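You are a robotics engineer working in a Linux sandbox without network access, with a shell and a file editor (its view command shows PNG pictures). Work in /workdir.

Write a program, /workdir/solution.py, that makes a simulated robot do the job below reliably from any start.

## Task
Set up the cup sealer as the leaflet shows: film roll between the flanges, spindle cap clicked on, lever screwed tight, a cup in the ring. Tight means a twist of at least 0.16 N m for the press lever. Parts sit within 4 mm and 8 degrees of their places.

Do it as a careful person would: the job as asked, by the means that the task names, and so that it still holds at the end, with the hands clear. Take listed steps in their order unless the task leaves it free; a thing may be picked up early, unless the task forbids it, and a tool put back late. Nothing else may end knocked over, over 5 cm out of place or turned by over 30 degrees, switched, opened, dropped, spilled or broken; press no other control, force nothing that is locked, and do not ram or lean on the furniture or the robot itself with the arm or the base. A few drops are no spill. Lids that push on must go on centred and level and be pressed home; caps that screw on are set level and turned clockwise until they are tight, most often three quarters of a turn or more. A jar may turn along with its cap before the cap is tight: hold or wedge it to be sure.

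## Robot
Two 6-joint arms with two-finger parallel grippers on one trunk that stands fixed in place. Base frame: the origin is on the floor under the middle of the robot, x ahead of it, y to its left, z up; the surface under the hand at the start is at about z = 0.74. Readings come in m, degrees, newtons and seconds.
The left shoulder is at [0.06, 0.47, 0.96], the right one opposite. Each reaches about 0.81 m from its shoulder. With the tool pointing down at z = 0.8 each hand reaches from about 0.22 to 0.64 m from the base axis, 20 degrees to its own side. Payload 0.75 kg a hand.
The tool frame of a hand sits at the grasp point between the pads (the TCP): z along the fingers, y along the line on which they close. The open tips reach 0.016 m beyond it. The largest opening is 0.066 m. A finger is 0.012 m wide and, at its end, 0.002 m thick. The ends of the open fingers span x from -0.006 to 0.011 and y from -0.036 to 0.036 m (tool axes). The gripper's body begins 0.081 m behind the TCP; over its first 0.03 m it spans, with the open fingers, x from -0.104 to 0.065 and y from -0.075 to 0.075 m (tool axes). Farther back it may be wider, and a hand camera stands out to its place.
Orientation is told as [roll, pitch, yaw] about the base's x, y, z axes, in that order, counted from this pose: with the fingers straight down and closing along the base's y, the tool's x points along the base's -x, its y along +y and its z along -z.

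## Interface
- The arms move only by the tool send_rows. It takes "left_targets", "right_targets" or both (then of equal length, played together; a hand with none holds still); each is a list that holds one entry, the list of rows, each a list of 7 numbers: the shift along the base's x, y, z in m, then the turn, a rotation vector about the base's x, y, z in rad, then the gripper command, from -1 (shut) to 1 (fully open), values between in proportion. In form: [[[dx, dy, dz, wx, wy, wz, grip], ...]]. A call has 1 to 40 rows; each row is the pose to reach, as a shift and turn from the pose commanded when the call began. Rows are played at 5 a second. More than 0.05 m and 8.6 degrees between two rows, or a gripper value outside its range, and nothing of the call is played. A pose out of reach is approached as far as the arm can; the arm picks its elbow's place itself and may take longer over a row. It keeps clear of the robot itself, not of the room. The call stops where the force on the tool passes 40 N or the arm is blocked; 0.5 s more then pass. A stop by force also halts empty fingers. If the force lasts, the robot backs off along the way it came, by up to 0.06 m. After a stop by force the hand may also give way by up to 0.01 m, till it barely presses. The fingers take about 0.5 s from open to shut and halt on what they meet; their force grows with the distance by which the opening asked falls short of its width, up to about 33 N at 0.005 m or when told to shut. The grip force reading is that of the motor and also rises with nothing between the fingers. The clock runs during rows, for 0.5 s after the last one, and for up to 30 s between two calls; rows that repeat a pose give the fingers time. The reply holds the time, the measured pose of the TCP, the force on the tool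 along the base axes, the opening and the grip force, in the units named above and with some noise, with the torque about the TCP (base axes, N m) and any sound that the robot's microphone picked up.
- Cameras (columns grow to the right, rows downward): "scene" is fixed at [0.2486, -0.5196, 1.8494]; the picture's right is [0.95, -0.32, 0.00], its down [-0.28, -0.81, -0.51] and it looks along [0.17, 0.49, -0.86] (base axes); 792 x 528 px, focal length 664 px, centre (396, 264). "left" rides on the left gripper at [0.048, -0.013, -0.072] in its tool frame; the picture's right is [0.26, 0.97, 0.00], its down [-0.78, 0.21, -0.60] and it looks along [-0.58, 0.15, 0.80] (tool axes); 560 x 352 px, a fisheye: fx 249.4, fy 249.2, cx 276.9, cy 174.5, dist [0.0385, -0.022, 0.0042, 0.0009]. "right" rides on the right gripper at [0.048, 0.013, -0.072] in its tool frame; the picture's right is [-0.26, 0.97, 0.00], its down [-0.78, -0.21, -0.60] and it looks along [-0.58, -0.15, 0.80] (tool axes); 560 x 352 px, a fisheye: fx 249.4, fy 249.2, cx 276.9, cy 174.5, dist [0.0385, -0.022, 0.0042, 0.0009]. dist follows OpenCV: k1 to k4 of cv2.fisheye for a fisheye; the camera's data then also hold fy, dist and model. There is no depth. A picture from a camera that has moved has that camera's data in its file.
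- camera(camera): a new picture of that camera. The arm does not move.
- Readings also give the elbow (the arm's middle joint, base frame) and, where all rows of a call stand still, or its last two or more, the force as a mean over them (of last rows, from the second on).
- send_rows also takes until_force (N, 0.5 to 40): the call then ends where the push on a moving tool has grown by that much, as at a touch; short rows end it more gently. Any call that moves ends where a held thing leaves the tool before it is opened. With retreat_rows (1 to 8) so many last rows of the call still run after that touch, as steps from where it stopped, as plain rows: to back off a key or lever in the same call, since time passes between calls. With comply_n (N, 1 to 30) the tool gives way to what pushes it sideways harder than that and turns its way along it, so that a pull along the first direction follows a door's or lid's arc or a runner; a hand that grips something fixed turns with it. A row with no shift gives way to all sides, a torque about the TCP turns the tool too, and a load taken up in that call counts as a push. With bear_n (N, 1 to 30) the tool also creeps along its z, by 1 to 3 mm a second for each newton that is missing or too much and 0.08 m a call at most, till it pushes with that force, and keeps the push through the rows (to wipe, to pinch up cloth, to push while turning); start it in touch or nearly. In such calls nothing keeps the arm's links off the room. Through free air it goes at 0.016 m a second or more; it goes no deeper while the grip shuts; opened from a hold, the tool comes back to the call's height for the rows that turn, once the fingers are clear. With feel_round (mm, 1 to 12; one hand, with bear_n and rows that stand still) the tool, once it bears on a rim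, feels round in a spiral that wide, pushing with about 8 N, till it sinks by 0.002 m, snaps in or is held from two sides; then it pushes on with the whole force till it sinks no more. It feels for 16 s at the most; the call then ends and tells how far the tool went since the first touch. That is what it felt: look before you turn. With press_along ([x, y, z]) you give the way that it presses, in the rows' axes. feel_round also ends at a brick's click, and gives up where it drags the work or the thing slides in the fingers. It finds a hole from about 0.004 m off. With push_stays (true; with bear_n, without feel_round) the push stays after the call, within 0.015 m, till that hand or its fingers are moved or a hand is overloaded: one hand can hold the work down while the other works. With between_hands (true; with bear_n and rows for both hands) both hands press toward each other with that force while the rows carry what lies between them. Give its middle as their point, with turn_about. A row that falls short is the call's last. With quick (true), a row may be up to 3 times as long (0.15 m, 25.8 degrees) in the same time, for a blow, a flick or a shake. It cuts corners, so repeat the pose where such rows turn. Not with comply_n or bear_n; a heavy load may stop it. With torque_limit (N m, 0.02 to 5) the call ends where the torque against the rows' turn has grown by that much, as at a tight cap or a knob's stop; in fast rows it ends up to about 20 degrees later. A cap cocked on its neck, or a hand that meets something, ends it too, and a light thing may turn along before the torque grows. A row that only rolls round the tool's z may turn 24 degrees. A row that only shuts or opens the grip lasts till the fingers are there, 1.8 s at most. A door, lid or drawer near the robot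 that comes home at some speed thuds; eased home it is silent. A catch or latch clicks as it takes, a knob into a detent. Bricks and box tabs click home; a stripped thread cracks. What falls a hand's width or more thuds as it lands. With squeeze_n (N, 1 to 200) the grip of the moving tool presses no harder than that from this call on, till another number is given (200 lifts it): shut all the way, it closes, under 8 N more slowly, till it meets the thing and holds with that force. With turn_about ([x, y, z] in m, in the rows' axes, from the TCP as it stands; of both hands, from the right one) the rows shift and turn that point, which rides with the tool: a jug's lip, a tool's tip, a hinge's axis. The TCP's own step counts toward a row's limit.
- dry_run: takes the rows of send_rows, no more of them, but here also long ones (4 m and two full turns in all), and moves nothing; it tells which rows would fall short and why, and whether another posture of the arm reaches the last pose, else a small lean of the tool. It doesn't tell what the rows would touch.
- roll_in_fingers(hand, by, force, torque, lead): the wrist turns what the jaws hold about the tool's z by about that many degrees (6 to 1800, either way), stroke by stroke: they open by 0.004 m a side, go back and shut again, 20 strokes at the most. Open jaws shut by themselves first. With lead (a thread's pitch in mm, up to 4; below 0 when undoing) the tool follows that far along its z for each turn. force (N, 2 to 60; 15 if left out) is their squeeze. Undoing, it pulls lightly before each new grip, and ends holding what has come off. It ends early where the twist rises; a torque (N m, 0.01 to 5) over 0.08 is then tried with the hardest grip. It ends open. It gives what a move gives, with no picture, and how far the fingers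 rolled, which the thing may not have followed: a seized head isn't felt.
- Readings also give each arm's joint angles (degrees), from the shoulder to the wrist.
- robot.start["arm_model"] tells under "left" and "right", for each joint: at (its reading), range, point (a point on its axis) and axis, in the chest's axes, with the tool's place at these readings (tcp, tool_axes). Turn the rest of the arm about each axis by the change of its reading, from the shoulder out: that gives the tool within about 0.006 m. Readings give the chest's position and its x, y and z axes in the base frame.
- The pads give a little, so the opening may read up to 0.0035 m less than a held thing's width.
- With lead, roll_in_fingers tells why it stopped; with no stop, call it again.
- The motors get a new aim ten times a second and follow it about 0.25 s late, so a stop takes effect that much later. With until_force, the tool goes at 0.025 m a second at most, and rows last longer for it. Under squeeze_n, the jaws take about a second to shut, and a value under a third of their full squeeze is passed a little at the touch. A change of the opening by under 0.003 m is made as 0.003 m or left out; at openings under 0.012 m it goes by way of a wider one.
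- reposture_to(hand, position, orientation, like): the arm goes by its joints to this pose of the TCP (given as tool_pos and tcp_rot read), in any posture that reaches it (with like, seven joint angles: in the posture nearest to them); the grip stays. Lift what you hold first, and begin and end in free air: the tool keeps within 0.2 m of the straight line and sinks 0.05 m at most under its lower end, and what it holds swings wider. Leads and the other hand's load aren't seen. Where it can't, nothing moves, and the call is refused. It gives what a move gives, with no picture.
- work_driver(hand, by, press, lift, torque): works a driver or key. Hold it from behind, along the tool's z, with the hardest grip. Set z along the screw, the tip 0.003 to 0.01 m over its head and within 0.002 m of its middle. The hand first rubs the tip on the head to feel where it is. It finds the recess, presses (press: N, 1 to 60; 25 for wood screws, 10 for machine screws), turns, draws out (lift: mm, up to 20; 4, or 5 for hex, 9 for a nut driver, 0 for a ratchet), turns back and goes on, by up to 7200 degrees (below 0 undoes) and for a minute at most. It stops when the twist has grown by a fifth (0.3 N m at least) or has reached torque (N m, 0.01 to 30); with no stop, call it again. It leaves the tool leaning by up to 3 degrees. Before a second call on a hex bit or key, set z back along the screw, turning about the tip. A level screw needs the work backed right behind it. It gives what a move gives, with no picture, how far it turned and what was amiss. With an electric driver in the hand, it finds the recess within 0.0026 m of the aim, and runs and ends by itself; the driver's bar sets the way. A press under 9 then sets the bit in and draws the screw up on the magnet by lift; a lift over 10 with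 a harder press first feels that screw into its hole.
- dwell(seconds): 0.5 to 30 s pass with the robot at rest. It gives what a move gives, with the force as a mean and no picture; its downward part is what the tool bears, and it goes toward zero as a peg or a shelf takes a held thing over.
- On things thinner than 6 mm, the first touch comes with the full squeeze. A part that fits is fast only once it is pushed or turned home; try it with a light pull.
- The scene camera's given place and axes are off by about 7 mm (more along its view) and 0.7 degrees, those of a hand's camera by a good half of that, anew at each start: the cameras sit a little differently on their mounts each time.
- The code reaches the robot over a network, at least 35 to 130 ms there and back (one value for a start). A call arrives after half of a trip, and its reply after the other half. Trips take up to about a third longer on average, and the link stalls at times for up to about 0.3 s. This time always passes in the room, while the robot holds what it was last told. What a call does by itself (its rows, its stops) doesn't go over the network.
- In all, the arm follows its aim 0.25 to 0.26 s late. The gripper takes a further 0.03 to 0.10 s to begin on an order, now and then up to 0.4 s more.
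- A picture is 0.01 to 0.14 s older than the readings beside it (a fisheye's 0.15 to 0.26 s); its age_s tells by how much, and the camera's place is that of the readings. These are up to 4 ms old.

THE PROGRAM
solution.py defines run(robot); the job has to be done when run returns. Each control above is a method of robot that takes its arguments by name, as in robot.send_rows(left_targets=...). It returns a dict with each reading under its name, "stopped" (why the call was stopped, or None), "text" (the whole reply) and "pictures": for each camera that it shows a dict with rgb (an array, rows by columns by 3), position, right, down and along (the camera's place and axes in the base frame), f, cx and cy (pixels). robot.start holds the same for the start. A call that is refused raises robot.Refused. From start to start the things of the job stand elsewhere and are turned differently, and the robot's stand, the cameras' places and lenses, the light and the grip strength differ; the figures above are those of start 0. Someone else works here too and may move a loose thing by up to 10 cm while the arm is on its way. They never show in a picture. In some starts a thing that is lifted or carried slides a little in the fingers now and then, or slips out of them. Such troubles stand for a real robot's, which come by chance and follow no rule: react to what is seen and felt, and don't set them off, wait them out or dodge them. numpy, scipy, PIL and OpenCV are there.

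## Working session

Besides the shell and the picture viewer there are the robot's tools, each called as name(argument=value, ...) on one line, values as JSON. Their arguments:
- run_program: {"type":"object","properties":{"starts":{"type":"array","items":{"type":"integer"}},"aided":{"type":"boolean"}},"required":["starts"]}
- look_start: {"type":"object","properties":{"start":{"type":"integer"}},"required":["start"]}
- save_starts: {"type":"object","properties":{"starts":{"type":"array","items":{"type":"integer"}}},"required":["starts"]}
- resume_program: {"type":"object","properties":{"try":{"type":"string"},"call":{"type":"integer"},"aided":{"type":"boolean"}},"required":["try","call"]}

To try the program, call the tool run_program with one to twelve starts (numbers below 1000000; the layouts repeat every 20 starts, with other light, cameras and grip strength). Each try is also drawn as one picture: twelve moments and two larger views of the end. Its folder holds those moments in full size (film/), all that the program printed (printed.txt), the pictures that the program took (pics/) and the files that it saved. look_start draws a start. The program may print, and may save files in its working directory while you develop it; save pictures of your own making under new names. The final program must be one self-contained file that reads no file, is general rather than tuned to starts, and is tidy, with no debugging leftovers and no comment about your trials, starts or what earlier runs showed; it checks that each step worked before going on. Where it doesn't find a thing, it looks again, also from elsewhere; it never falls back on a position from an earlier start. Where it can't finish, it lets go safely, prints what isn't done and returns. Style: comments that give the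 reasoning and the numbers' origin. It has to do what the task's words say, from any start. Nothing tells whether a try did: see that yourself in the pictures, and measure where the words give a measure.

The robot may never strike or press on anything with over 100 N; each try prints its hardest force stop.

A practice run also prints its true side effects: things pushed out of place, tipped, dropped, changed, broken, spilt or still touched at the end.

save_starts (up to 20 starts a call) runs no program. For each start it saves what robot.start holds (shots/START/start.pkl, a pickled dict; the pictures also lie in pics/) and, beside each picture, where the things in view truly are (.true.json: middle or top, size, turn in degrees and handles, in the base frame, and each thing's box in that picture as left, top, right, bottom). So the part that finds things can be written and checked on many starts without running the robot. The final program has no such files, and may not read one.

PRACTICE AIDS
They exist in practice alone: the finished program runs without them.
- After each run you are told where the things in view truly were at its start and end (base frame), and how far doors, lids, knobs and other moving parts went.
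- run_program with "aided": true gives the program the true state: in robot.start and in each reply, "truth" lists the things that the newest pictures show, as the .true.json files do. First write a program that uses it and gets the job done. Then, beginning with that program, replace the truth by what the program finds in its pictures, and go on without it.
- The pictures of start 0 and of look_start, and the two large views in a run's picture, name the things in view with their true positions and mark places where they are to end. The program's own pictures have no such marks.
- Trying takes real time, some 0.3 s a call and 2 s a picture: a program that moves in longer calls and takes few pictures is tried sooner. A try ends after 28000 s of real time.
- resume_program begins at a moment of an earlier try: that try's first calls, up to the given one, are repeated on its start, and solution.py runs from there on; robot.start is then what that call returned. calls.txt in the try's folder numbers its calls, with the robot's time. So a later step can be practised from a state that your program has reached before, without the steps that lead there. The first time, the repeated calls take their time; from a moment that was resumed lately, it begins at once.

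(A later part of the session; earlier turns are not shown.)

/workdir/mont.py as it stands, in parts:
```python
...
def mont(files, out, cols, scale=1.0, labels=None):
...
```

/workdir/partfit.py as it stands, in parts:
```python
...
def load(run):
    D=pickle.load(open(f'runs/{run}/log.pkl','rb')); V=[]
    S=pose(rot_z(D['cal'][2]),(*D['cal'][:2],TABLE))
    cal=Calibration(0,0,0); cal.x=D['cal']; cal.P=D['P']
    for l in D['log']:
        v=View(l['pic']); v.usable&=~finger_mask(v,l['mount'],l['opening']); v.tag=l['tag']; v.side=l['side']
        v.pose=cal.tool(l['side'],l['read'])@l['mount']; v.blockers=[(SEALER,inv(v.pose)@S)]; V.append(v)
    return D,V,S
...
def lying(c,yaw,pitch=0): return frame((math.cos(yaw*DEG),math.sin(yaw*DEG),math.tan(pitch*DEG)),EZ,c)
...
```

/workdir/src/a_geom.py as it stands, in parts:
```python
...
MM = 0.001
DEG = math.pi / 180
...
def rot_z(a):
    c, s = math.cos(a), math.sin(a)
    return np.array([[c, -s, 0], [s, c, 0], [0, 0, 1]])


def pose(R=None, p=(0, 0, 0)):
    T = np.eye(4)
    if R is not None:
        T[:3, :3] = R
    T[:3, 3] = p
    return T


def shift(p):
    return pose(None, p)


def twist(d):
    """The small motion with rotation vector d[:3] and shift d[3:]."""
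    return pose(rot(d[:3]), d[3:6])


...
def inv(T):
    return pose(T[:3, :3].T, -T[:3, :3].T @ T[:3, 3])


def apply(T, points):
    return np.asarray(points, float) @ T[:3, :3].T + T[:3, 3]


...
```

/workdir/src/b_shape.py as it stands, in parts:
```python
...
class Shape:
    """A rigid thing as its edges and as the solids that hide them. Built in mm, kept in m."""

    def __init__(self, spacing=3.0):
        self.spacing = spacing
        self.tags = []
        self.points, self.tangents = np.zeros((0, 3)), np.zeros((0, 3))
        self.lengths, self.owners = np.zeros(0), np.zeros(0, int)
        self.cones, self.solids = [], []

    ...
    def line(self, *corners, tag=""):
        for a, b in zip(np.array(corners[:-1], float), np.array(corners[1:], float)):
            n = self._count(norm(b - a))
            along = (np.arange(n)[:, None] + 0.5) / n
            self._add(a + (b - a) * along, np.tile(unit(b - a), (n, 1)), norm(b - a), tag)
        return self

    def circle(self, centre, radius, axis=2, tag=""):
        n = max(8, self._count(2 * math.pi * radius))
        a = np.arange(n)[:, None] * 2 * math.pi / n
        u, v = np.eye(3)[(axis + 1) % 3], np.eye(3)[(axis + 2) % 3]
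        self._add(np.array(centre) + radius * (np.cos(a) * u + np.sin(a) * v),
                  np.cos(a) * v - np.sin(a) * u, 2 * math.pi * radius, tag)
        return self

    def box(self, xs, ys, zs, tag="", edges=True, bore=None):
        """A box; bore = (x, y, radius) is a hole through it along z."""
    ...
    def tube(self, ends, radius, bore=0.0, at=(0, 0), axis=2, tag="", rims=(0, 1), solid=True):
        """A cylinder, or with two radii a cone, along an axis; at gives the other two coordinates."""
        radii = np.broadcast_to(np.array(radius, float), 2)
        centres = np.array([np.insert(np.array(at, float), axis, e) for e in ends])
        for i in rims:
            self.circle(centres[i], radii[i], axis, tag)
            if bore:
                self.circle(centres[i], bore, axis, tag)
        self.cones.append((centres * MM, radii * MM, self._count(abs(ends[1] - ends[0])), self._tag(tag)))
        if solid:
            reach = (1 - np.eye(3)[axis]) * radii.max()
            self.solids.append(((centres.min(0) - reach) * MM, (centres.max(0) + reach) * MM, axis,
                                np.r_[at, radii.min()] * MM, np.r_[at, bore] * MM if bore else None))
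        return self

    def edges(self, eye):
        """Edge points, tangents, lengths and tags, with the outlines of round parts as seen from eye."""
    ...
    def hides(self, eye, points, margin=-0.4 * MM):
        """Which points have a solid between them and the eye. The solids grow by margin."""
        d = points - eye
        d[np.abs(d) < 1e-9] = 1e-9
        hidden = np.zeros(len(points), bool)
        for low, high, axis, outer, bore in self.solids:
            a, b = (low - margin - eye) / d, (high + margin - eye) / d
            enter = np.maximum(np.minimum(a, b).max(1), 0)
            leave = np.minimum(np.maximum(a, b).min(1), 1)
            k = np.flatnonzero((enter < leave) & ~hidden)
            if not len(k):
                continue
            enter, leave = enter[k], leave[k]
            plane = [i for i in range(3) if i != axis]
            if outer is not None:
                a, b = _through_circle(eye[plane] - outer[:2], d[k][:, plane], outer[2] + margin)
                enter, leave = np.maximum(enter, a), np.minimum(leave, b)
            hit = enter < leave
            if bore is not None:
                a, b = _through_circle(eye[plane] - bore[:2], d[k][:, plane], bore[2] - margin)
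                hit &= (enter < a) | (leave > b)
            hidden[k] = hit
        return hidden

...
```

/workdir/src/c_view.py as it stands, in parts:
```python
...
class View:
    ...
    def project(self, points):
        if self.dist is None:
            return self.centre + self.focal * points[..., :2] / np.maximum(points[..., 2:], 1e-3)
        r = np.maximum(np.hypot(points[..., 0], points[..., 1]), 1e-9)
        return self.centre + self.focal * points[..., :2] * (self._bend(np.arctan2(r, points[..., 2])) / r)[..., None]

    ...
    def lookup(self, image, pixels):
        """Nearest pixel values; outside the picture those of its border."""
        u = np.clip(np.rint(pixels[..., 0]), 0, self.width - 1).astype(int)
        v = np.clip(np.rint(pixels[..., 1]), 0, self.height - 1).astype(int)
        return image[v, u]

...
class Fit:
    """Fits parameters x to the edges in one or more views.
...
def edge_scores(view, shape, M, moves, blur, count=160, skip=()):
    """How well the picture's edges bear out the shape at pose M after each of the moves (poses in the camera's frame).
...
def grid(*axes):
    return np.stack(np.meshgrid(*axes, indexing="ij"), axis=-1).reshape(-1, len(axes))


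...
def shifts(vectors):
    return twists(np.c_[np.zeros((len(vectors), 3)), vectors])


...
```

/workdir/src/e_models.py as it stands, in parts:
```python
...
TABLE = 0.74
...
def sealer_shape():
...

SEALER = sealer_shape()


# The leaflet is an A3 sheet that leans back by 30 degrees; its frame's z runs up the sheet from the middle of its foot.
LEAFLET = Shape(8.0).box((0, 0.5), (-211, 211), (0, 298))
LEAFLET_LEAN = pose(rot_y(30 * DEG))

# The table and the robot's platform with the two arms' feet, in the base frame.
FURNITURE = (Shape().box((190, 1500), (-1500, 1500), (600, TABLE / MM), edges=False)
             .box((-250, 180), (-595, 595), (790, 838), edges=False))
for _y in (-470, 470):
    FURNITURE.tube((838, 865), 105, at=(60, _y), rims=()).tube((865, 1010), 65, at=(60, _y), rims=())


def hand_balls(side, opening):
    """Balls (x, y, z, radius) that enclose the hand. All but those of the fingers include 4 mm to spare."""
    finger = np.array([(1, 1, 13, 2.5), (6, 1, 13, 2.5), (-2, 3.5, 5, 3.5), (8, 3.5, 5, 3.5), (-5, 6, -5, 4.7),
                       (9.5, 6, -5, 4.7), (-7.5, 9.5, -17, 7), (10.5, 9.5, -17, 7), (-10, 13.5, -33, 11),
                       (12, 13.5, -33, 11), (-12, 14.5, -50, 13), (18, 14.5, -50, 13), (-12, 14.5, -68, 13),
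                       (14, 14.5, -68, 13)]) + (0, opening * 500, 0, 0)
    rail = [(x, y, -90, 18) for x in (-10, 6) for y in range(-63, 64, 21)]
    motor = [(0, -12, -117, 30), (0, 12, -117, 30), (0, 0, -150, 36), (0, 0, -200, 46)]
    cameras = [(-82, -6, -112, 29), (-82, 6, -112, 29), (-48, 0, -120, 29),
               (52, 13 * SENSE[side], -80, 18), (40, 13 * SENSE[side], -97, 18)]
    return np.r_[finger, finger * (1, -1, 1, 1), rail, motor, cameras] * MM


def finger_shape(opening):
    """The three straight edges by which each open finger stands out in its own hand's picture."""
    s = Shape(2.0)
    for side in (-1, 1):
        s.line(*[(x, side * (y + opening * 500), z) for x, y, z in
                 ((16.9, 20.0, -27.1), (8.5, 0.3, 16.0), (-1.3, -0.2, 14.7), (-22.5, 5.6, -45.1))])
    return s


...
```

run_program(starts=[11,12,13,14,15,16,17,18,19], aided=true)

```text
start 11: the program ran to its end; ended at 106 s after 40 calls; force stops 0; side effects: none; picture: runs/010_start11/film.png
truly, at the start (base frame, m): orange flange middle [0.537, -0.124, 0.788], turned 63.0 degrees; orange flange middle [0.499, -0.198, 0.788], turned 63.0 degrees; film roll middle [0.385, -0.075, 0.776], turned 178.0 degrees; steel roller middle [0.72, 0.288, 0.766], turned 74.0 degrees; blue winder middle [0.624, 0.372, 0.766], turned 87.0 degrees; drip pan middle [0.349, 0.524, 0.756], turned -155.0 degrees; cup ring middle [0.329, 0.302, 0.75], turned -101.0 degrees; plastic cup middle [0.495, 0.298, 0.792], turned -121.0 degrees; spindle cap middle [0.328, -0.202, 0.768], turned -61.0 degrees; press lever middle [0.398, 0.528, 0.765], turned 146.0 degrees; roll rest middle [0.385, -0.075, 0.746], turned -88.0 degrees; cap rest middle [0.328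, -0.202, 0.746], turned -61.0 degrees
truly, at the end (base frame, m): orange flange middle [0.537, -0.124, 0.788], turned 63.0 degrees; orange flange middle [0.499, -0.198, 0.788], turned 63.0 degrees; film roll middle [0.385, -0.075, 0.776], turned 178.0 degrees; steel roller middle [0.72, 0.288, 0.766], turned 74.0 degrees; blue winder middle [0.624, 0.372, 0.766], turned 87.0 degrees; drip pan middle [0.349, 0.524, 0.756], turned -155.0 degrees; cup ring middle [0.329, 0.302, 0.75], turned -101.0 degrees; plastic cup middle [0.495, 0.298, 0.792], turned -121.0 degrees; spindle cap middle [0.328, -0.202, 0.768], turned -61.0 degrees; press lever middle [0.398, 0.528, 0.765], turned 146.0 degrees; lever block middle [0.492, 0.48, 0.765], turned -91.0 degrees
0.71 0.73 0.69 0.76 0.74 X - - 0.72 0.71 0.72 0.71 0.74 0.72 0.74 - 0.72 - [ 0.489  0.102 -0.007]

start 12: the program ran to its end; ended at 105 s after 40 calls; force stops 0; side effects: none; picture: runs/010_start12/film.png
truly, at the start (base frame, m): orange flange middle [0.52, -0.159, 0.788], turned 85.0 degrees; orange flange middle [0.512, -0.241, 0.788], turned 85.0 degrees; film roll middle [0.355, -0.176, 0.776], turned 155.0 degrees; steel roller middle [0.651, 0.313, 0.766], turned 99.0 degrees; blue winder middle [0.59, 0.336, 0.766], turned 85.0 degrees; drip pan middle [0.339, 0.517, 0.756], turned -103.0 degrees; cup ring middle [0.331, 0.348, 0.75], turned -161.0 degrees; plastic cup middle [0.48, 0.325, 0.792], turned -90.0 degrees; spindle cap middle [0.357, -0.311, 0.768], turned -61.0 degrees; press lever middle [0.504, 0.569, 0.753], turned -37.0 degrees; roll rest middle [0.355, -0.176, 0.746], turned -115.0 degrees
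truly, at the end (base frame, m): orange flange middle [0.52, -0.159, 0.788], turned 85.0 degrees; orange flange middle [0.512, -0.241, 0.788], turned 85.0 degrees; film roll middle [0.355, -0.176, 0.776], turned 155.0 degrees; steel roller middle [0.651, 0.313, 0.766], turned 99.0 degrees; blue winder middle [0.59, 0.336, 0.766], turned 85.0 degrees; drip pan middle [0.339, 0.517, 0.756], turned -103.0 degrees; cup ring middle [0.331, 0.348, 0.75], turned -161.0 degrees; plastic cup middle [0.48, 0.325, 0.792], turned -90.0 degrees; spindle cap middle [0.357, -0.311, 0.768], turned -61.0 degrees; press lever middle [0.504, 0.569, 0.753], turned -37.0 degrees; lever block middle [0.49, 0.48, 0.765], turned -90.0 degrees; cap rest middle [0.357, -0.311, 0.746], turned -61.0 degrees
0.70 0.72 0.67 0.77 0.74 X - - 0.79 0.71 0.72 0.72 0.75 0.72 0.76 - 0.78 0.72 [0.484 0.1   0.003]

start 13: the program ran to its end; ended at 106 s after 40 calls; force stops 0; side effects: none; picture: runs/010_start13/film.png
truly, at the start (base frame, m): orange flange middle [0.507, -0.137, 0.788], turned 85.0 degrees; orange flange middle [0.5, -0.22, 0.788], turned 85.0 degrees; film roll middle [0.368, -0.099, 0.776], turned 170.0 degrees; steel roller middle [0.68, 0.241, 0.766], turned 104.0 degrees; blue winder middle [0.602, 0.33, 0.766], turned 83.0 degrees; drip pan middle [0.357, 0.526, 0.756], turned 4.0 degrees; cup ring middle [0.333, 0.293, 0.75], turned -89.0 degrees; plastic cup middle [0.476, 0.304, 0.792], turned -82.0 degrees; spindle cap middle [0.566, -0.29, 0.768], turned -93.0 degrees; press lever middle [0.571, 0.596, 0.753], turned 145.0 degrees; roll rest middle [0.368, -0.099, 0.746], turned -101.0 degrees
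truly, at the end (base frame, m): orange flange middle [0.507, -0.137, 0.788], turned 85.0 degrees; orange flange middle [0.5, -0.22, 0.788], turned 85.0 degrees; film roll middle [0.368, -0.099, 0.776], turned 170.0 degrees; steel roller middle [0.68, 0.241, 0.766], turned 104.0 degrees; blue winder middle [0.602, 0.33, 0.766], turned 83.0 degrees; drip pan middle [0.357, 0.526, 0.756], turned 4.0 degrees; cup ring middle [0.333, 0.293, 0.75], turned -89.0 degrees; plastic cup middle [0.476, 0.304, 0.792], turned -82.0 degrees; spindle cap middle [0.566, -0.29, 0.768], turned -93.0 degrees; press lever middle [0.571, 0.596, 0.753], turned 145.0 degrees; lever block middle [0.49, 0.48, 0.765], turned -90.0 degrees
0.69 0.71 0.69 0.74 0.72 X - - 0.73 0.72 0.76 0.72 0.75 0.74 0.73 - - 0.69 [ 0.481  0.103 -0.005]

start 14: the program ran to its end; ended at 106 s after 40 calls; force stops 0; side effects: none; picture: runs/010_start14/film.png
truly, at the start (base frame, m): orange flange middle [0.501, -0.072, 0.788], turned 88.0 degrees; orange flange middle [0.498, -0.154, 0.788], turned 88.0 degrees; film roll middle [0.38, -0.151, 0.776], turned -177.0 degrees; steel roller middle [0.72, 0.277, 0.766], turned 155.0 degrees; blue winder middle [0.578, 0.335, 0.766], turned 79.0 degrees; drip pan middle [0.423, 0.508, 0.756], turned -67.0 degrees; cup ring middle [0.326, 0.301, 0.75], turned 39.0 degrees; plastic cup middle [0.48, 0.32, 0.792], turned -90.0 degrees; spindle cap middle [0.355, -0.277, 0.768], turned -124.0 degrees; press lever middle [0.553, 0.51, 0.844], turned -88.0 degrees; roll rest middle [0.38, -0.151, 0.746], turned -88.0 degrees; flange rest middle [0.5, -0.113, 0.753], turned -92.0 degrees; cap rest middle [0.355, -0.276, 0.746], turned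 -124.0 degrees
truly, at the end (base frame, m): orange flange middle [0.501, -0.072, 0.788], turned 88.0 degrees; orange flange middle [0.498, -0.154, 0.788], turned 88.0 degrees; film roll middle [0.38, -0.151, 0.776], turned -177.0 degrees; steel roller middle [0.72, 0.277, 0.766], turned 155.0 degrees; blue winder middle [0.578, 0.335, 0.766], turned 79.0 degrees; drip pan middle [0.423, 0.508, 0.756], turned -67.0 degrees; cup ring middle [0.326, 0.301, 0.75], turned 39.0 degrees; plastic cup middle [0.48, 0.32, 0.792], turned -90.0 degrees; spindle cap middle [0.355, -0.277, 0.768], turned -124.0 degrees; press lever middle [0.553, 0.51, 0.844], turned -88.0 degrees
0.71 0.71 0.69 0.77 0.73 0.70 X 0.78 0.80 0.70 0.72 0.69 0.72 0.70 0.74 - 0.73 - [ 0.493  0.099 -0.009]

start 15: the program ran to its end; ended at 107 s after 42 calls; force stops 0; side effects: none; picture: runs/010_start15/film.png
truly, at the start (base frame, m): orange flange middle [0.471, -0.062, 0.788], turned 82.0 degrees; orange flange middle [0.46, -0.144, 0.788], turned 82.0 degrees; film roll middle [0.327, -0.187, 0.776], turned 150.0 degrees; steel roller middle [0.697, 0.339, 0.766], turned 133.0 degrees; blue winder middle [0.593, 0.33, 0.766], turned 94.0 degrees; drip pan middle [0.364, 0.457, 0.756], turned 79.0 degrees; cup ring middle [0.354, 0.282, 0.75], turned -86.0 degrees; plastic cup middle [0.5, 0.328, 0.792], turned -87.0 degrees; spindle cap middle [0.515, -0.284, 0.768], turned -83.0 degrees; press lever middle [0.49, 0.604, 0.753], turned -161.0 degrees; roll rest middle [0.327, -0.187, 0.746], turned -121.0 degrees; flange rest middle [0.466, -0.103, 0.753], turned -98.0 degrees
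truly, at the end (base frame, m): orange flange middle [0.471, -0.062, 0.788], turned 82.0 degrees; orange flange middle [0.46, -0.144, 0.788], turned 82.0 degrees; film roll middle [0.327, -0.187, 0.776], turned 150.0 degrees; steel roller middle [0.697, 0.339, 0.766], turned 133.0 degrees; blue winder middle [0.593, 0.33, 0.766], turned 94.0 degrees; drip pan middle [0.364, 0.457, 0.756], turned 79.0 degrees; cup ring middle [0.354, 0.282, 0.75], turned -86.0 degrees; plastic cup middle [0.5, 0.328, 0.792], turned -87.0 degrees; press lever middle [0.49, 0.604, 0.753], turned -161.0 degrees; lever block middle [0.49, 0.48, 0.765], turned -90.0 degrees
0.69 0.70 0.67 0.74 0.72 0.68 - - 0.77 0.71 0.72 0.70 0.72 0.71 0.76 - 0.78 0.73 [0.486 0.108 0.013]

start 16: the program ran to its end; ended at 110 s after 42 calls; force stops 0; side effects: none; picture: runs/010_start16/film.png
truly, at the start (base frame, m): orange flange middle [0.495, -0.098, 0.788], turned 50.0 degrees; orange flange middle [0.442, -0.161, 0.788], turned 50.0 degrees; film roll middle [0.31, -0.153, 0.776], turned -165.0 degrees; steel roller middle [0.688, 0.307, 0.766], turned 135.0 degrees; blue winder middle [0.577, 0.318, 0.766], turned 96.0 degrees; drip pan middle [0.353, 0.561, 0.756], turned -164.0 degrees; cup ring middle [0.338, 0.29, 0.75], turned -70.0 degrees; plastic cup middle [0.477, 0.339, 0.792], turned 176.0 degrees; spindle cap middle [0.349, -0.334, 0.768], turned -106.0 degrees; press lever middle [0.579, 0.546, 0.753], turned 176.0 degrees; roll rest middle [0.31, -0.153, 0.746], turned -75.0 degrees; flange rest middle [0.469, -0.129, 0.753], turned -130.0 degrees
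truly, at the end (base frame, m): orange flange middle [0.495, -0.098, 0.788], turned 50.0 degrees; orange flange middle [0.442, -0.161, 0.788], turned 50.0 degrees; film roll middle [0.31, -0.153, 0.776], turned -165.0 degrees; steel roller middle [0.688, 0.307, 0.766], turned 135.0 degrees; blue winder middle [0.577, 0.318, 0.766], turned 96.0 degrees; drip pan middle [0.353, 0.561, 0.756], turned -164.0 degrees; cup ring middle [0.338, 0.29, 0.75], turned -70.0 degrees; plastic cup middle [0.477, 0.339, 0.792], turned 176.0 degrees; spindle cap middle [0.349, -0.334, 0.768], turned -106.0 degrees; press lever middle [0.579, 0.546, 0.753], turned 176.0 degrees; cap rest middle [0.349, -0.333, 0.746], turned -106.0 degrees; lever block middle [0.49, 0.48, 0.765], turned -90.0 degrees
0.71 0.74 0.69 0.76 0.73 0.67 - - 0.80 0.42 0.70 0.69 0.72 0.69 0.75 - 0.75 - [ 0.489  0.098 -0.003]

start 17: the program ran to its end; ended at 110 s after 42 calls; force stops 0; side effects: none; picture: runs/010_start17/film.png
truly, at the start (base frame, m): orange flange middle [0.472, -0.062, 0.788], turned 113.0 degrees; orange flange middle [0.504, -0.138, 0.788], turned 113.0 degrees; film roll middle [0.344, -0.104, 0.776], turned -162.0 degrees; steel roller middle [0.666, 0.325, 0.766], turned 87.0 degrees; blue winder middle [0.59, 0.32, 0.766], turned 83.0 degrees; drip pan middle [0.325, 0.501, 0.756], turned -12.0 degrees; cup ring middle [0.331, 0.27, 0.75], turned -83.0 degrees; plastic cup middle [0.472, 0.315, 0.792], turned -79.0 degrees; spindle cap middle [0.47, -0.329, 0.768], turned -108.0 degrees; press lever middle [0.507, 0.549, 0.753], turned -52.0 degrees; roll rest middle [0.344, -0.104, 0.746], turned -73.0 degrees; flange rest middle [0.488,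 -0.1, 0.753], turned -67.0 degrees
truly, at the end (base frame, m): orange flange middle [0.472, -0.062, 0.788], turned 113.0 degrees; orange flange middle [0.504, -0.138, 0.788], turned 113.0 degrees; film roll middle [0.344, -0.104, 0.776], turned -162.0 degrees; steel roller middle [0.666, 0.325, 0.766], turned 87.0 degrees; blue winder middle [0.59, 0.32, 0.766], turned 83.0 degrees; drip pan middle [0.325, 0.501, 0.756], turned -12.0 degrees; cup ring middle [0.331, 0.27, 0.75], turned -83.0 degrees; plastic cup middle [0.472, 0.315, 0.792], turned -79.0 degrees; spindle cap middle [0.47, -0.329, 0.768], turned -108.0 degrees; press lever middle [0.507, 0.549, 0.753], turned -52.0 degrees; lever block middle [0.49, 0.48, 0.765], turned -90.0 degrees
0.70 0.73 0.67 0.76 0.72 0.68 - - 0.70 0.69 0.70 0.70 0.72 0.73 0.75 - 0.72 - [0.476 0.11  0.014]

start 18: the program ran to its end; ended at 108 s after 41 calls; force stops 0; side effects: none; picture: runs/010_start18/film.png
truly, at the start (base frame, m): orange flange middle [0.565, -0.204, 0.788], turned 91.0 degrees; orange flange middle [0.566, -0.286, 0.788], turned 91.0 degrees; film roll middle [0.42, -0.123, 0.776], turned -140.0 degrees; steel roller middle [0.681, 0.271, 0.766], turned 62.0 degrees; blue winder middle [0.598, 0.33, 0.766], turned 90.0 degrees; drip pan middle [0.338, 0.459, 0.756], turned 7.0 degrees; cup ring middle [0.333, 0.222, 0.75], turned -95.0 degrees; plastic cup middle [0.475, 0.228, 0.792], turned 163.0 degrees; spindle cap middle [0.434, -0.238, 0.768], turned -56.0 degrees; press lever middle [0.584, 0.547, 0.753], turned 138.0 degrees; roll rest middle [0.419, -0.123, 0.746], turned -51.0 degrees; cap rest middle [0.434, -0.237, 0.746], turned -56.0 degrees
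truly, at the end (base frame, m): orange flange middle [0.565, -0.204, 0.788], turned 91.0 degrees; orange flange middle [0.566, -0.286, 0.788], turned 91.0 degrees; film roll middle [0.42, -0.123, 0.776], turned -140.0 degrees; steel roller middle [0.681, 0.271, 0.766], turned 62.0 degrees; blue winder middle [0.598, 0.33, 0.766], turned 90.0 degrees; drip pan middle [0.338, 0.459, 0.756], turned 7.0 degrees; cup ring middle [0.333, 0.222, 0.75], turned -95.0 degrees; plastic cup middle [0.475, 0.228, 0.792], turned 163.0 degrees; spindle cap middle [0.434, -0.238, 0.768], turned -56.0 degrees; press lever middle [0.584, 0.547, 0.753], turned 138.0 degrees; lever block middle [0.49, 0.43, 0.765], turned -90.0 degrees
0.67 0.70 0.65 0.71 0.70 0.72 - - 0.69 0.69 0.72 0.67 0.72 0.68 0.75 - 0.69 - [0.478 0.053 0.004]

start 19: the program ran to its end; ended at 108 s after 40 calls; force stops 0; side effects: none; picture: runs/010_start19/film.png
truly, at the start (base frame, m): orange flange middle [0.499, -0.147, 0.788], turned 125.0 degrees; orange flange middle [0.547, -0.214, 0.788], turned 125.0 degrees; film roll middle [0.332, -0.152, 0.776], turned -151.0 degrees; steel roller middle [0.648, 0.323, 0.766], turned 120.0 degrees; blue winder middle [0.573, 0.314, 0.766], turned 85.0 degrees; drip pan middle [0.332, 0.473, 0.756], turned 43.0 degrees; cup ring middle [0.331, 0.318, 0.75], turned -78.0 degrees; plastic cup middle [0.471, 0.282, 0.792], turned -94.0 degrees; spindle cap middle [0.411, -0.355, 0.768], turned -55.0 degrees; press lever middle [0.496, 0.42, 0.753], turned -60.0 degrees; roll rest middle [0.332, -0.152, 0.746], turned -62.0 degrees
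truly, at the end (base frame, m): orange flange middle [0.499, -0.147, 0.788], turned 125.0 degrees; orange flange middle [0.547, -0.214, 0.788], turned 125.0 degrees; film roll middle [0.332, -0.152, 0.776], turned -151.0 degrees; steel roller middle [0.648, 0.323, 0.766], turned 120.0 degrees; blue winder middle [0.573, 0.314, 0.766], turned 85.0 degrees; drip pan middle [0.332, 0.473, 0.756], turned 43.0 degrees; cup ring middle [0.331, 0.318, 0.75], turned -78.0 degrees; plastic cup middle [0.471, 0.282, 0.792], turned -94.0 degrees; spindle cap middle [0.411, -0.355, 0.768], turned -55.0 degrees; press lever middle [0.496, 0.42, 0.753], turned -60.0 degrees; lever block middle [0.49, 0.48, 0.765], turned -90.0 degrees; cap rest middle [0.411, -0.355, 0.746], turned -55.0 degrees
0.70 0.72 0.69 0.76 0.73 X - - 0.81 0.73 0.75 0.71 0.76 0.73 0.74 - 0.70 - [ 0.485  0.099 -0.002]
```

```bash
cd /workdir; ls runs; du -sh runs; df -h . | tail -1
```

```text
002_start1
003_start0
004_start0
005_start0
006_start0
006_start1
007_start8
008_start0
008_start2
009_start1
009_start10
009_start3
009_start4
009_start5
009_start6
009_start7
009_start8
009_start9
010_start11
010_start12
010_start13
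010_start14
010_start15
010_start16
010_start17
010_start18
010_start19
551M	runs
/dev/vda        252G  2.0G   80G   3% /
```

```bash
cd /workdir
cat >> partfit.py <<'E'
def run_of(s): return '%s_start%d'%('008' if s in(0,2) else '009' if s<11 else '010',s)
E
cat > t.py <<'E'
from partfit import *
D,V,S=load(run_of(2))
mont([Image.fromarray(v.rgb).rotate(180) for v in V]+[Image.fromarray(D['scene']['rgb']).resize((528,352))],'tmp/a.png',4,.85)
E
python3 t.py
```

```text
(no output)
```

View /workdir/tmp/a.png

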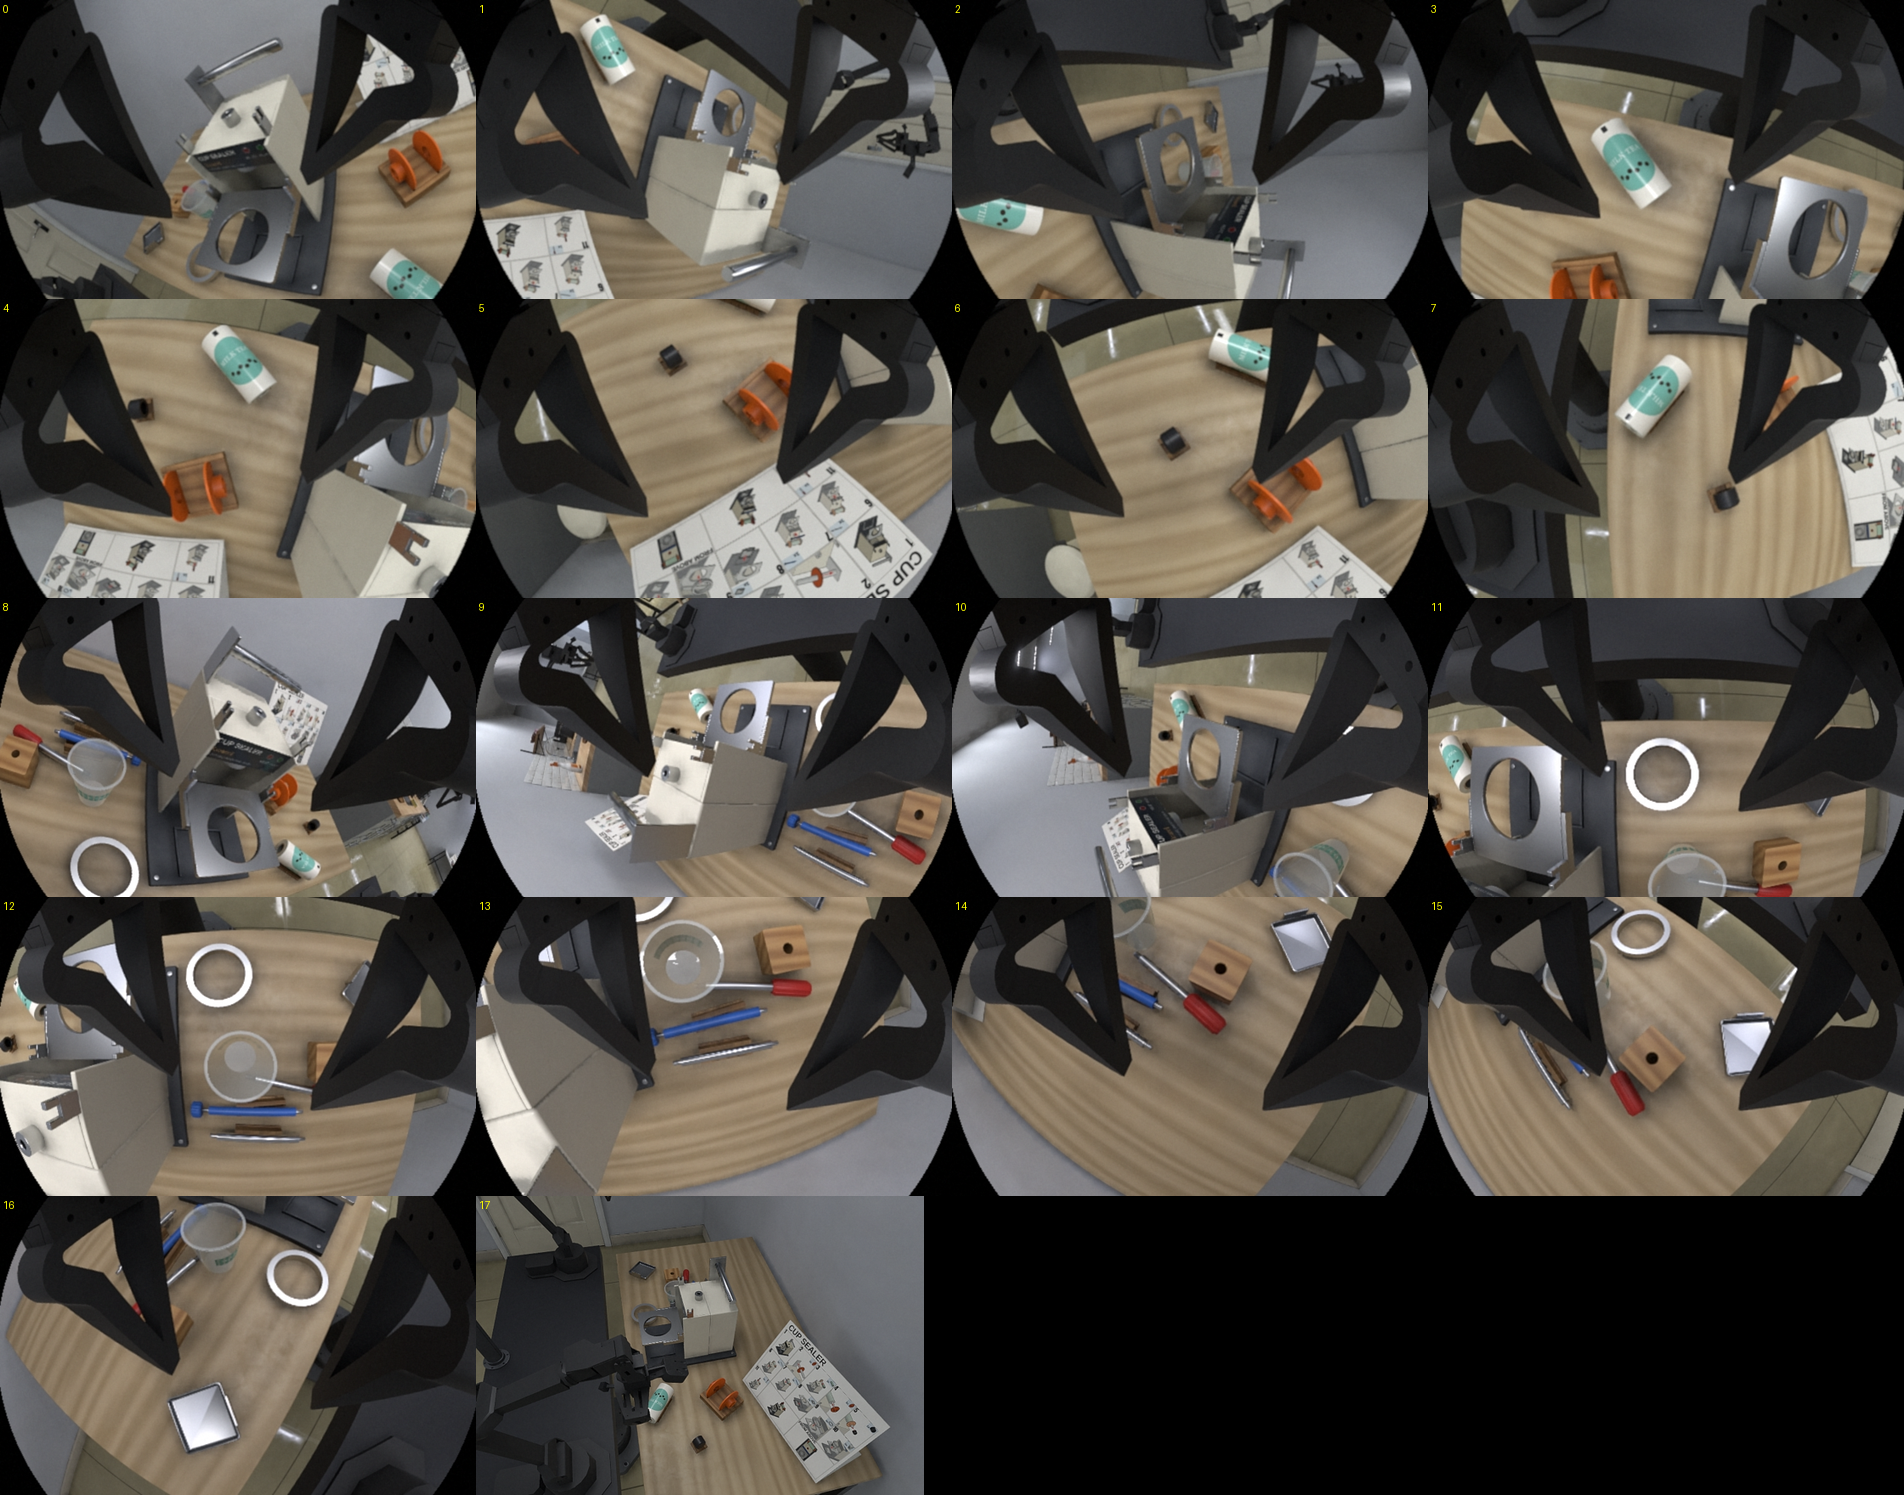

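```bash
cd /workdir && python3 - <<'E'
p='src/e_models.py'; s=open(p).read()
s=s.replace('''SEALER = sealer_shape()

''','''SEALER = sealer_shape()

# The parts. Round ones have their axis along z; upright ones have their origin in the middle of their foot.
FLANGE = Shape(2.0).tube((0, 4), 44.2, 13.2).tube((4, 20), 18.5, 13.2, rims=(1,)).circle((0, 0, 4), 18.5)
ROLL = Shape(2.5).tube((-65, 65), 28.8, 13)
CAP = Shape(1.5).tube((0, 26.4), 18.4).circle((0, 0, 26.4), 12.2, tag="mouth")
ROLLER = Shape(2.0).tube((-77, 77), 7.2).tube((-91, 91), 3.4)
WINDER = Shape(2.0).tube((-77, 77), 7.9).tube((-91, 91), 3.7).tube((-108.5, -90.5), 14.6)
RING = Shape(2.5).tube((8, 20), 56, 45, rims=(1,)).circle((0, 0, 8), 56).tube((0, 8), 49.5, 45, rims=(0,))
LEVER = (Shape(2.0).tube((0, 12), 4.6, rims=(0,), tag="stud").tube((12, 126), 6.6, rims=(0,))
         .tube((126, 132), (10, 14.7), rims=(0,)).tube((132, 194), 14.7, rims=()).tube((194, 200), (14.7, 10), rims=(1,)))
BLOCK = Shape(2.5).box((-35, 35), (-35, 35), (0, 50), bore=(0, 0, 8)).circle((0, 0, 50), 8)


def cup_shape():
    s = Shape(2.5, clear=True).tube((0, 102), (28.3, 45), rims=(0,), solid=False)
    for low in range(0, 102, 17):
        outer = 28.3 + (45 - 28.3) * (low + 17) / 102
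        s.ring((low, low + 17), outer, outer - 3.5)
    return s.ring((102, 104.5), 48, 44).circle((0, 0, 104), 48).circle((0, 0, 104.5), 44)


def pan_shape():
    s = Shape(2.5).box((-46, 46), (-49.5, 49.5), (0, 1.5), edges=False).box((-52.5, -50), (-24.5, 24.5), (0.5, 31.7), "tab")
    for side in (-1, 1):
        s.box((side * 46, side * 44), (-49.5, 49.5), (0, 15), edges=False)
        s.box((-46, 46), (side * 49.5, side * 47.5), (0, 15), edges=False)
        for x, y, z in ((46, 49.2, 15), (43.4, 46.5, 1.8), (46, 49.2, 0)):  # rim, floor and foot, short of the round corners
            s.line((side * x, 4 - y, z), (side * x, y - 4, z)).line((4 - x, side * y, z), (x - 4, side * y, z))
    return s


CUP, PAN = cup_shape(), pan_shape()

''')
open(p,'w').write(s)
p='src/b_shape.py'; s=open(p).read()
s=s.replace('''    def __init__(self, spacing=3.0):
        self.spacing = spacing
''','''    def __init__(self, spacing=3.0, clear=False):
        self.spacing, self.clear = spacing, clear  # a clear thing hides nothing
''')
s=s.replace('''        if solid:
            reach = (1 - np.eye(3)[axis]) * radii.max()
            self.solids.append(((centres.min(0) - reach) * MM, (centres.max(0) + reach) * MM, axis,
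                                np.r_[at, radii.min()] * MM, np.r_[at, bore] * MM if bore else None))
        return self
''','''        return self.ring(ends, radii.min(), bore, at, axis) if solid else self

    def ring(self, ends, radius, bore=0.0, at=(0, 0), axis=2):
        """A round solid without edges."""
        low, high = (np.insert(np.add(at, side * radius), axis, end) * MM for side, end in zip((-1.0, 1.0), sorted(ends)))
        self.solids.append((low, high, axis, np.r_[at, radius] * MM, np.r_[at, bore] * MM if bore else None))
        return self
''')
s=s.replace('''        for low, high, axis, outer, bore in self.solids:
            a, b = (low - margin - eye)''','''        for low, high, axis, outer, bore in [] if self.clear else self.solids:
            a, b = (low - margin - eye)''')
open(p,'w').write(s)
E
cat > t.py <<'E'
from partfit import *
out={}
def circ(r,z,n=12): a=np.arange(n)*2*np.pi/n; return np.c_[r*np.cos(a),r*np.sin(a),np.full(n,z)]
def ax(a,b,n=8): return np.c_[np.zeros((n,2)),np.linspace(a,b,n)]
spec={'orange flange':(FLANGE,10,{'orange':np.r_[circ(30,2),circ(16,10)]}),'film roll':(ROLL,0,{'roll':ax(-55,55)}),'spindle cap':(CAP,13,{'cap':ax(6,20,3)}),
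'steel roller':(ROLLER,0,{'roller':ax(-70,70)}),'blue winder':(WINDER,-9,{'blue':ax(-70,70)}),'cup ring':(RING,10,{'ring':circ(50.5,20)}),
'plastic cup':(CUP,52,{'cup':ax(10,90),'rim':circ(46,104)}),'press lever':(LEVER,100,{'red':ax(135,190),'shaft':ax(20,120)}),'drip pan':(PAN,16,{'pan':np.r_[circ(35,5),circ(15,5)]}),'lever block':(BLOCK,25,{'block':circ(22,50),'hole':circ(3,50,4)})}
import collections
C=collections.defaultdict(list); poses={}
for s in range(20):
    D,V,S=load(run_of(s)); poses[s]={}
    for v in V:
        v.blockers.append((LEAFLET,inv(v.pose)@D['leaflet']))
        P=grid(np.arange(.27,.8,.02),np.arange(-.55,.6,.02),[TABLE]); c=apply(inv(v.pose),P); px=v.project(c)
        ok=v.lookup(v.usable,px)&(c[:,2]>0)
        for sh,N in v.blockers: b=inv(N); ok&=~sh.hides(b[:3,3],apply(b,c),.005)
        v.L=np.log(cv2.GaussianBlur(v.rgb.astype(np.float32),(0,0),.7)+6); v.wood=np.median(v.lookup(v.L,px[ok]),axis=0)
        C['wood'].append(v.lookup(v.L,px[ok])-v.wood); C['woodabs'].append(v.wood[None]-v.wood[1]*np.array([1,1,1])+np.array([1,1,1])*(v.wood[1]-5))
    seen=set()
    for t in D['truth']:
        if t['name'] not in spec: continue
        key=(t['name'],round(t['centre'][1],1) if 'flange' in t['name'] else 0)
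        if (t['name'] in seen and 'flange' not in t['name']): continue
        seen.add(t['name'])
        shape,mid,paint=spec[t['name']]; c=np.array(t['centre'])
        vs=[v for v in V if (v.side=='left')==(c[1]>S[1,3])]
        if t['tilt']<30: Ts=[pose(rot_z(y*DEG),c)@shift((0,0,-mid*MM)) for y in ((0,) if t['name'] in('cup ring','plastic cup','press lever') else t['yaw']+np.arange(4)*90)]
        else: Ts=[lying(c,y,2.5*(t['name']=='press lever'))@shift((0,0,-mid*MM)) for y in np.arange(0,360,6)]
        W=shifts(grid(np.arange(-.009,.01,.003),np.arange(-.009,.01,.003),[0]))
        sc=np.array([sum(edge_scores(v,shape,inv(v.pose)@T,inv(v.pose)@W@v.pose,2,count=60) for v in vs) for T in Ts]); i,j=np.unravel_index(sc.argmax(),sc.shape)
        T=W[j]@Ts[i]; sp=np.array([.02,.02,.05,.004,.004,.002]); cc=c
        place=lambda z:shift(cc)@twist(z*sp)@shift(-cc)@T
        f=Fit([(v,shape,(lambda z,v=v:inv(v.pose)@place(z))) for v in vs],np.zeros(6),(3,2,2)); T=place(f.x)
        poses[s].setdefault(t['name'],[]).append((T,f.share,f.support))
        for name,pts in paint.items():
            P=apply(T,pts*MM); P=P[P[:,2]>TABLE+(.03 if name=='orange' else 0)]
            for v in vs:
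                c=apply(inv(v.pose),P); px=v.project(c); ok=v.lookup(v.usable,px)&(c[:,2]>0)
                for sh,N in v.blockers: b=inv(N); ok&=~sh.hides(b[:3,3],apply(b,c),.005)
                C[name].append(v.lookup(v.L,px[ok])-v.wood)
pickle.dump(poses,open('tmp/poses.pkl','wb'))
for k in C:
    A=np.concatenate(C[k]); F=np.c_[A[:,1],A[:,0]-A[:,1],A[:,2]-A[:,1]]
    print(k.ljust(8),len(A),*[np.percentile(F[:,i],[5,25,50,75,95]).round(2) for i in range(3)])
for n in spec: print(n,np.percentile([p[1] for s in poses for p in poses[s].get(n,[])],[0,25,50,100]).round(2),np.percentile([p[2] for s in poses for p in poses[s].get(n,[])],[0,50]).round())
E
time python3 t.py
```

```text
wood     144301 [-0.54 -0.12  0.    0.08  0.23] [-0.12 -0.02 -0.    0.01  0.13] [-0.1  -0.02 -0.    0.03  0.18]
woodabs  350 [-0.34 -0.22 -0.14 -0.05  0.07] [0.04 0.08 0.1  0.12 0.15] [-0.28 -0.23 -0.2  -0.17 -0.14]
orange   3269 [-1.   -0.81 -0.66 -0.46 -0.22] [0.5  0.58 0.64 0.69 0.74] [-1.06 -0.83 -0.66 -0.5  -0.24]
roll     915 [0.05 0.25 0.37 0.49 0.65] [-0.5  -0.44 -0.37 -0.14 -0.09] [0.13 0.15 0.16 0.18 0.21]
roller   717 [-0.39 -0.14  0.05  0.24  0.41] [-0.14 -0.13 -0.12 -0.1  -0.04] [0.12 0.19 0.21 0.22 0.24]
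blue     974 [-0.44 -0.35 -0.29 -0.23 -0.01] [-0.55 -0.5  -0.47 -0.44 -0.18] [0.32 0.67 0.69 0.72 0.75]
pan      1738 [-0.37 -0.11  0.25  0.57  0.81] [-0.15 -0.14 -0.13 -0.12 -0.09] [0.16 0.21 0.23 0.26 0.3 ]
ring     1272 [0.21 0.42 0.57 0.68 0.78] [-0.14 -0.13 -0.12 -0.1  -0.08] [0.14 0.19 0.21 0.23 0.25]
cup      1128 [-0.21 -0.09  0.05  0.15  0.24] [-0.13 -0.11 -0.1  -0.09 -0.06] [0.06 0.11 0.15 0.17 0.19]
rim      1449 [0.02 0.15 0.24 0.29 0.43] [-0.14 -0.12 -0.11 -0.1  -0.08] [0.13 0.15 0.17 0.19 0.24]
cap      271 [-1.56 -1.02 -0.82 -0.68 -0.48] [-0.14 -0.13 -0.12 -0.1  -0.04] [0.15 0.23 0.24 0.26 0.28]
red      632 [-1.25 -0.94 -0.8  -0.68 -0.54] [0.65 0.78 0.87 0.97 1.1 ] [0.02 0.12 0.15 0.16 0.19]
shaft    757 [-0.62 -0.26 -0.01  0.31  0.6 ] [-0.14 -0.12 -0.11 -0.08  0.18] [-0.17  0.16  0.2   0.21  0.24]
block    1225 [-0.29 -0.16 -0.07  0.01  0.1 ] [0.08 0.1  0.12 0.14 0.18] [-0.22 -0.18 -0.14 -0.1  -0.06]
hole     413 [-2.44 -1.88 -1.4  -1.12 -0.57] [0.11 0.16 0.19 0.25 0.45] [-0.47 -0.34 -0.28 -0.2  -0.02]
orange flange [0.6  0.64 0.67 0.74] [134. 219.]
film roll [0.74 0.78 0.79 0.82] [296. 344.]
spindle cap [0.65 0.71 0.72 0.76] [79. 96.]
steel roller [0.48 0.54 0.58 0.67] [118. 150.]
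blue winder [0.6  0.69 0.71 0.76] [215. 336.]
cup ring [0.72 0.75 0.76 0.79] [464. 651.]
plastic cup [0.69 0.72 0.74 0.78] [588. 688.]
press lever [0.48 0.56 0.62 0.72] [109. 178.]
drip pan [0.65 0.7  0.75 0.79] [233. 348.]
lever block [0.53 0.68 0.73 0.76] [229. 329.]
real	2m25.609s
user	2m24.473s
sys	0m0.374s
```

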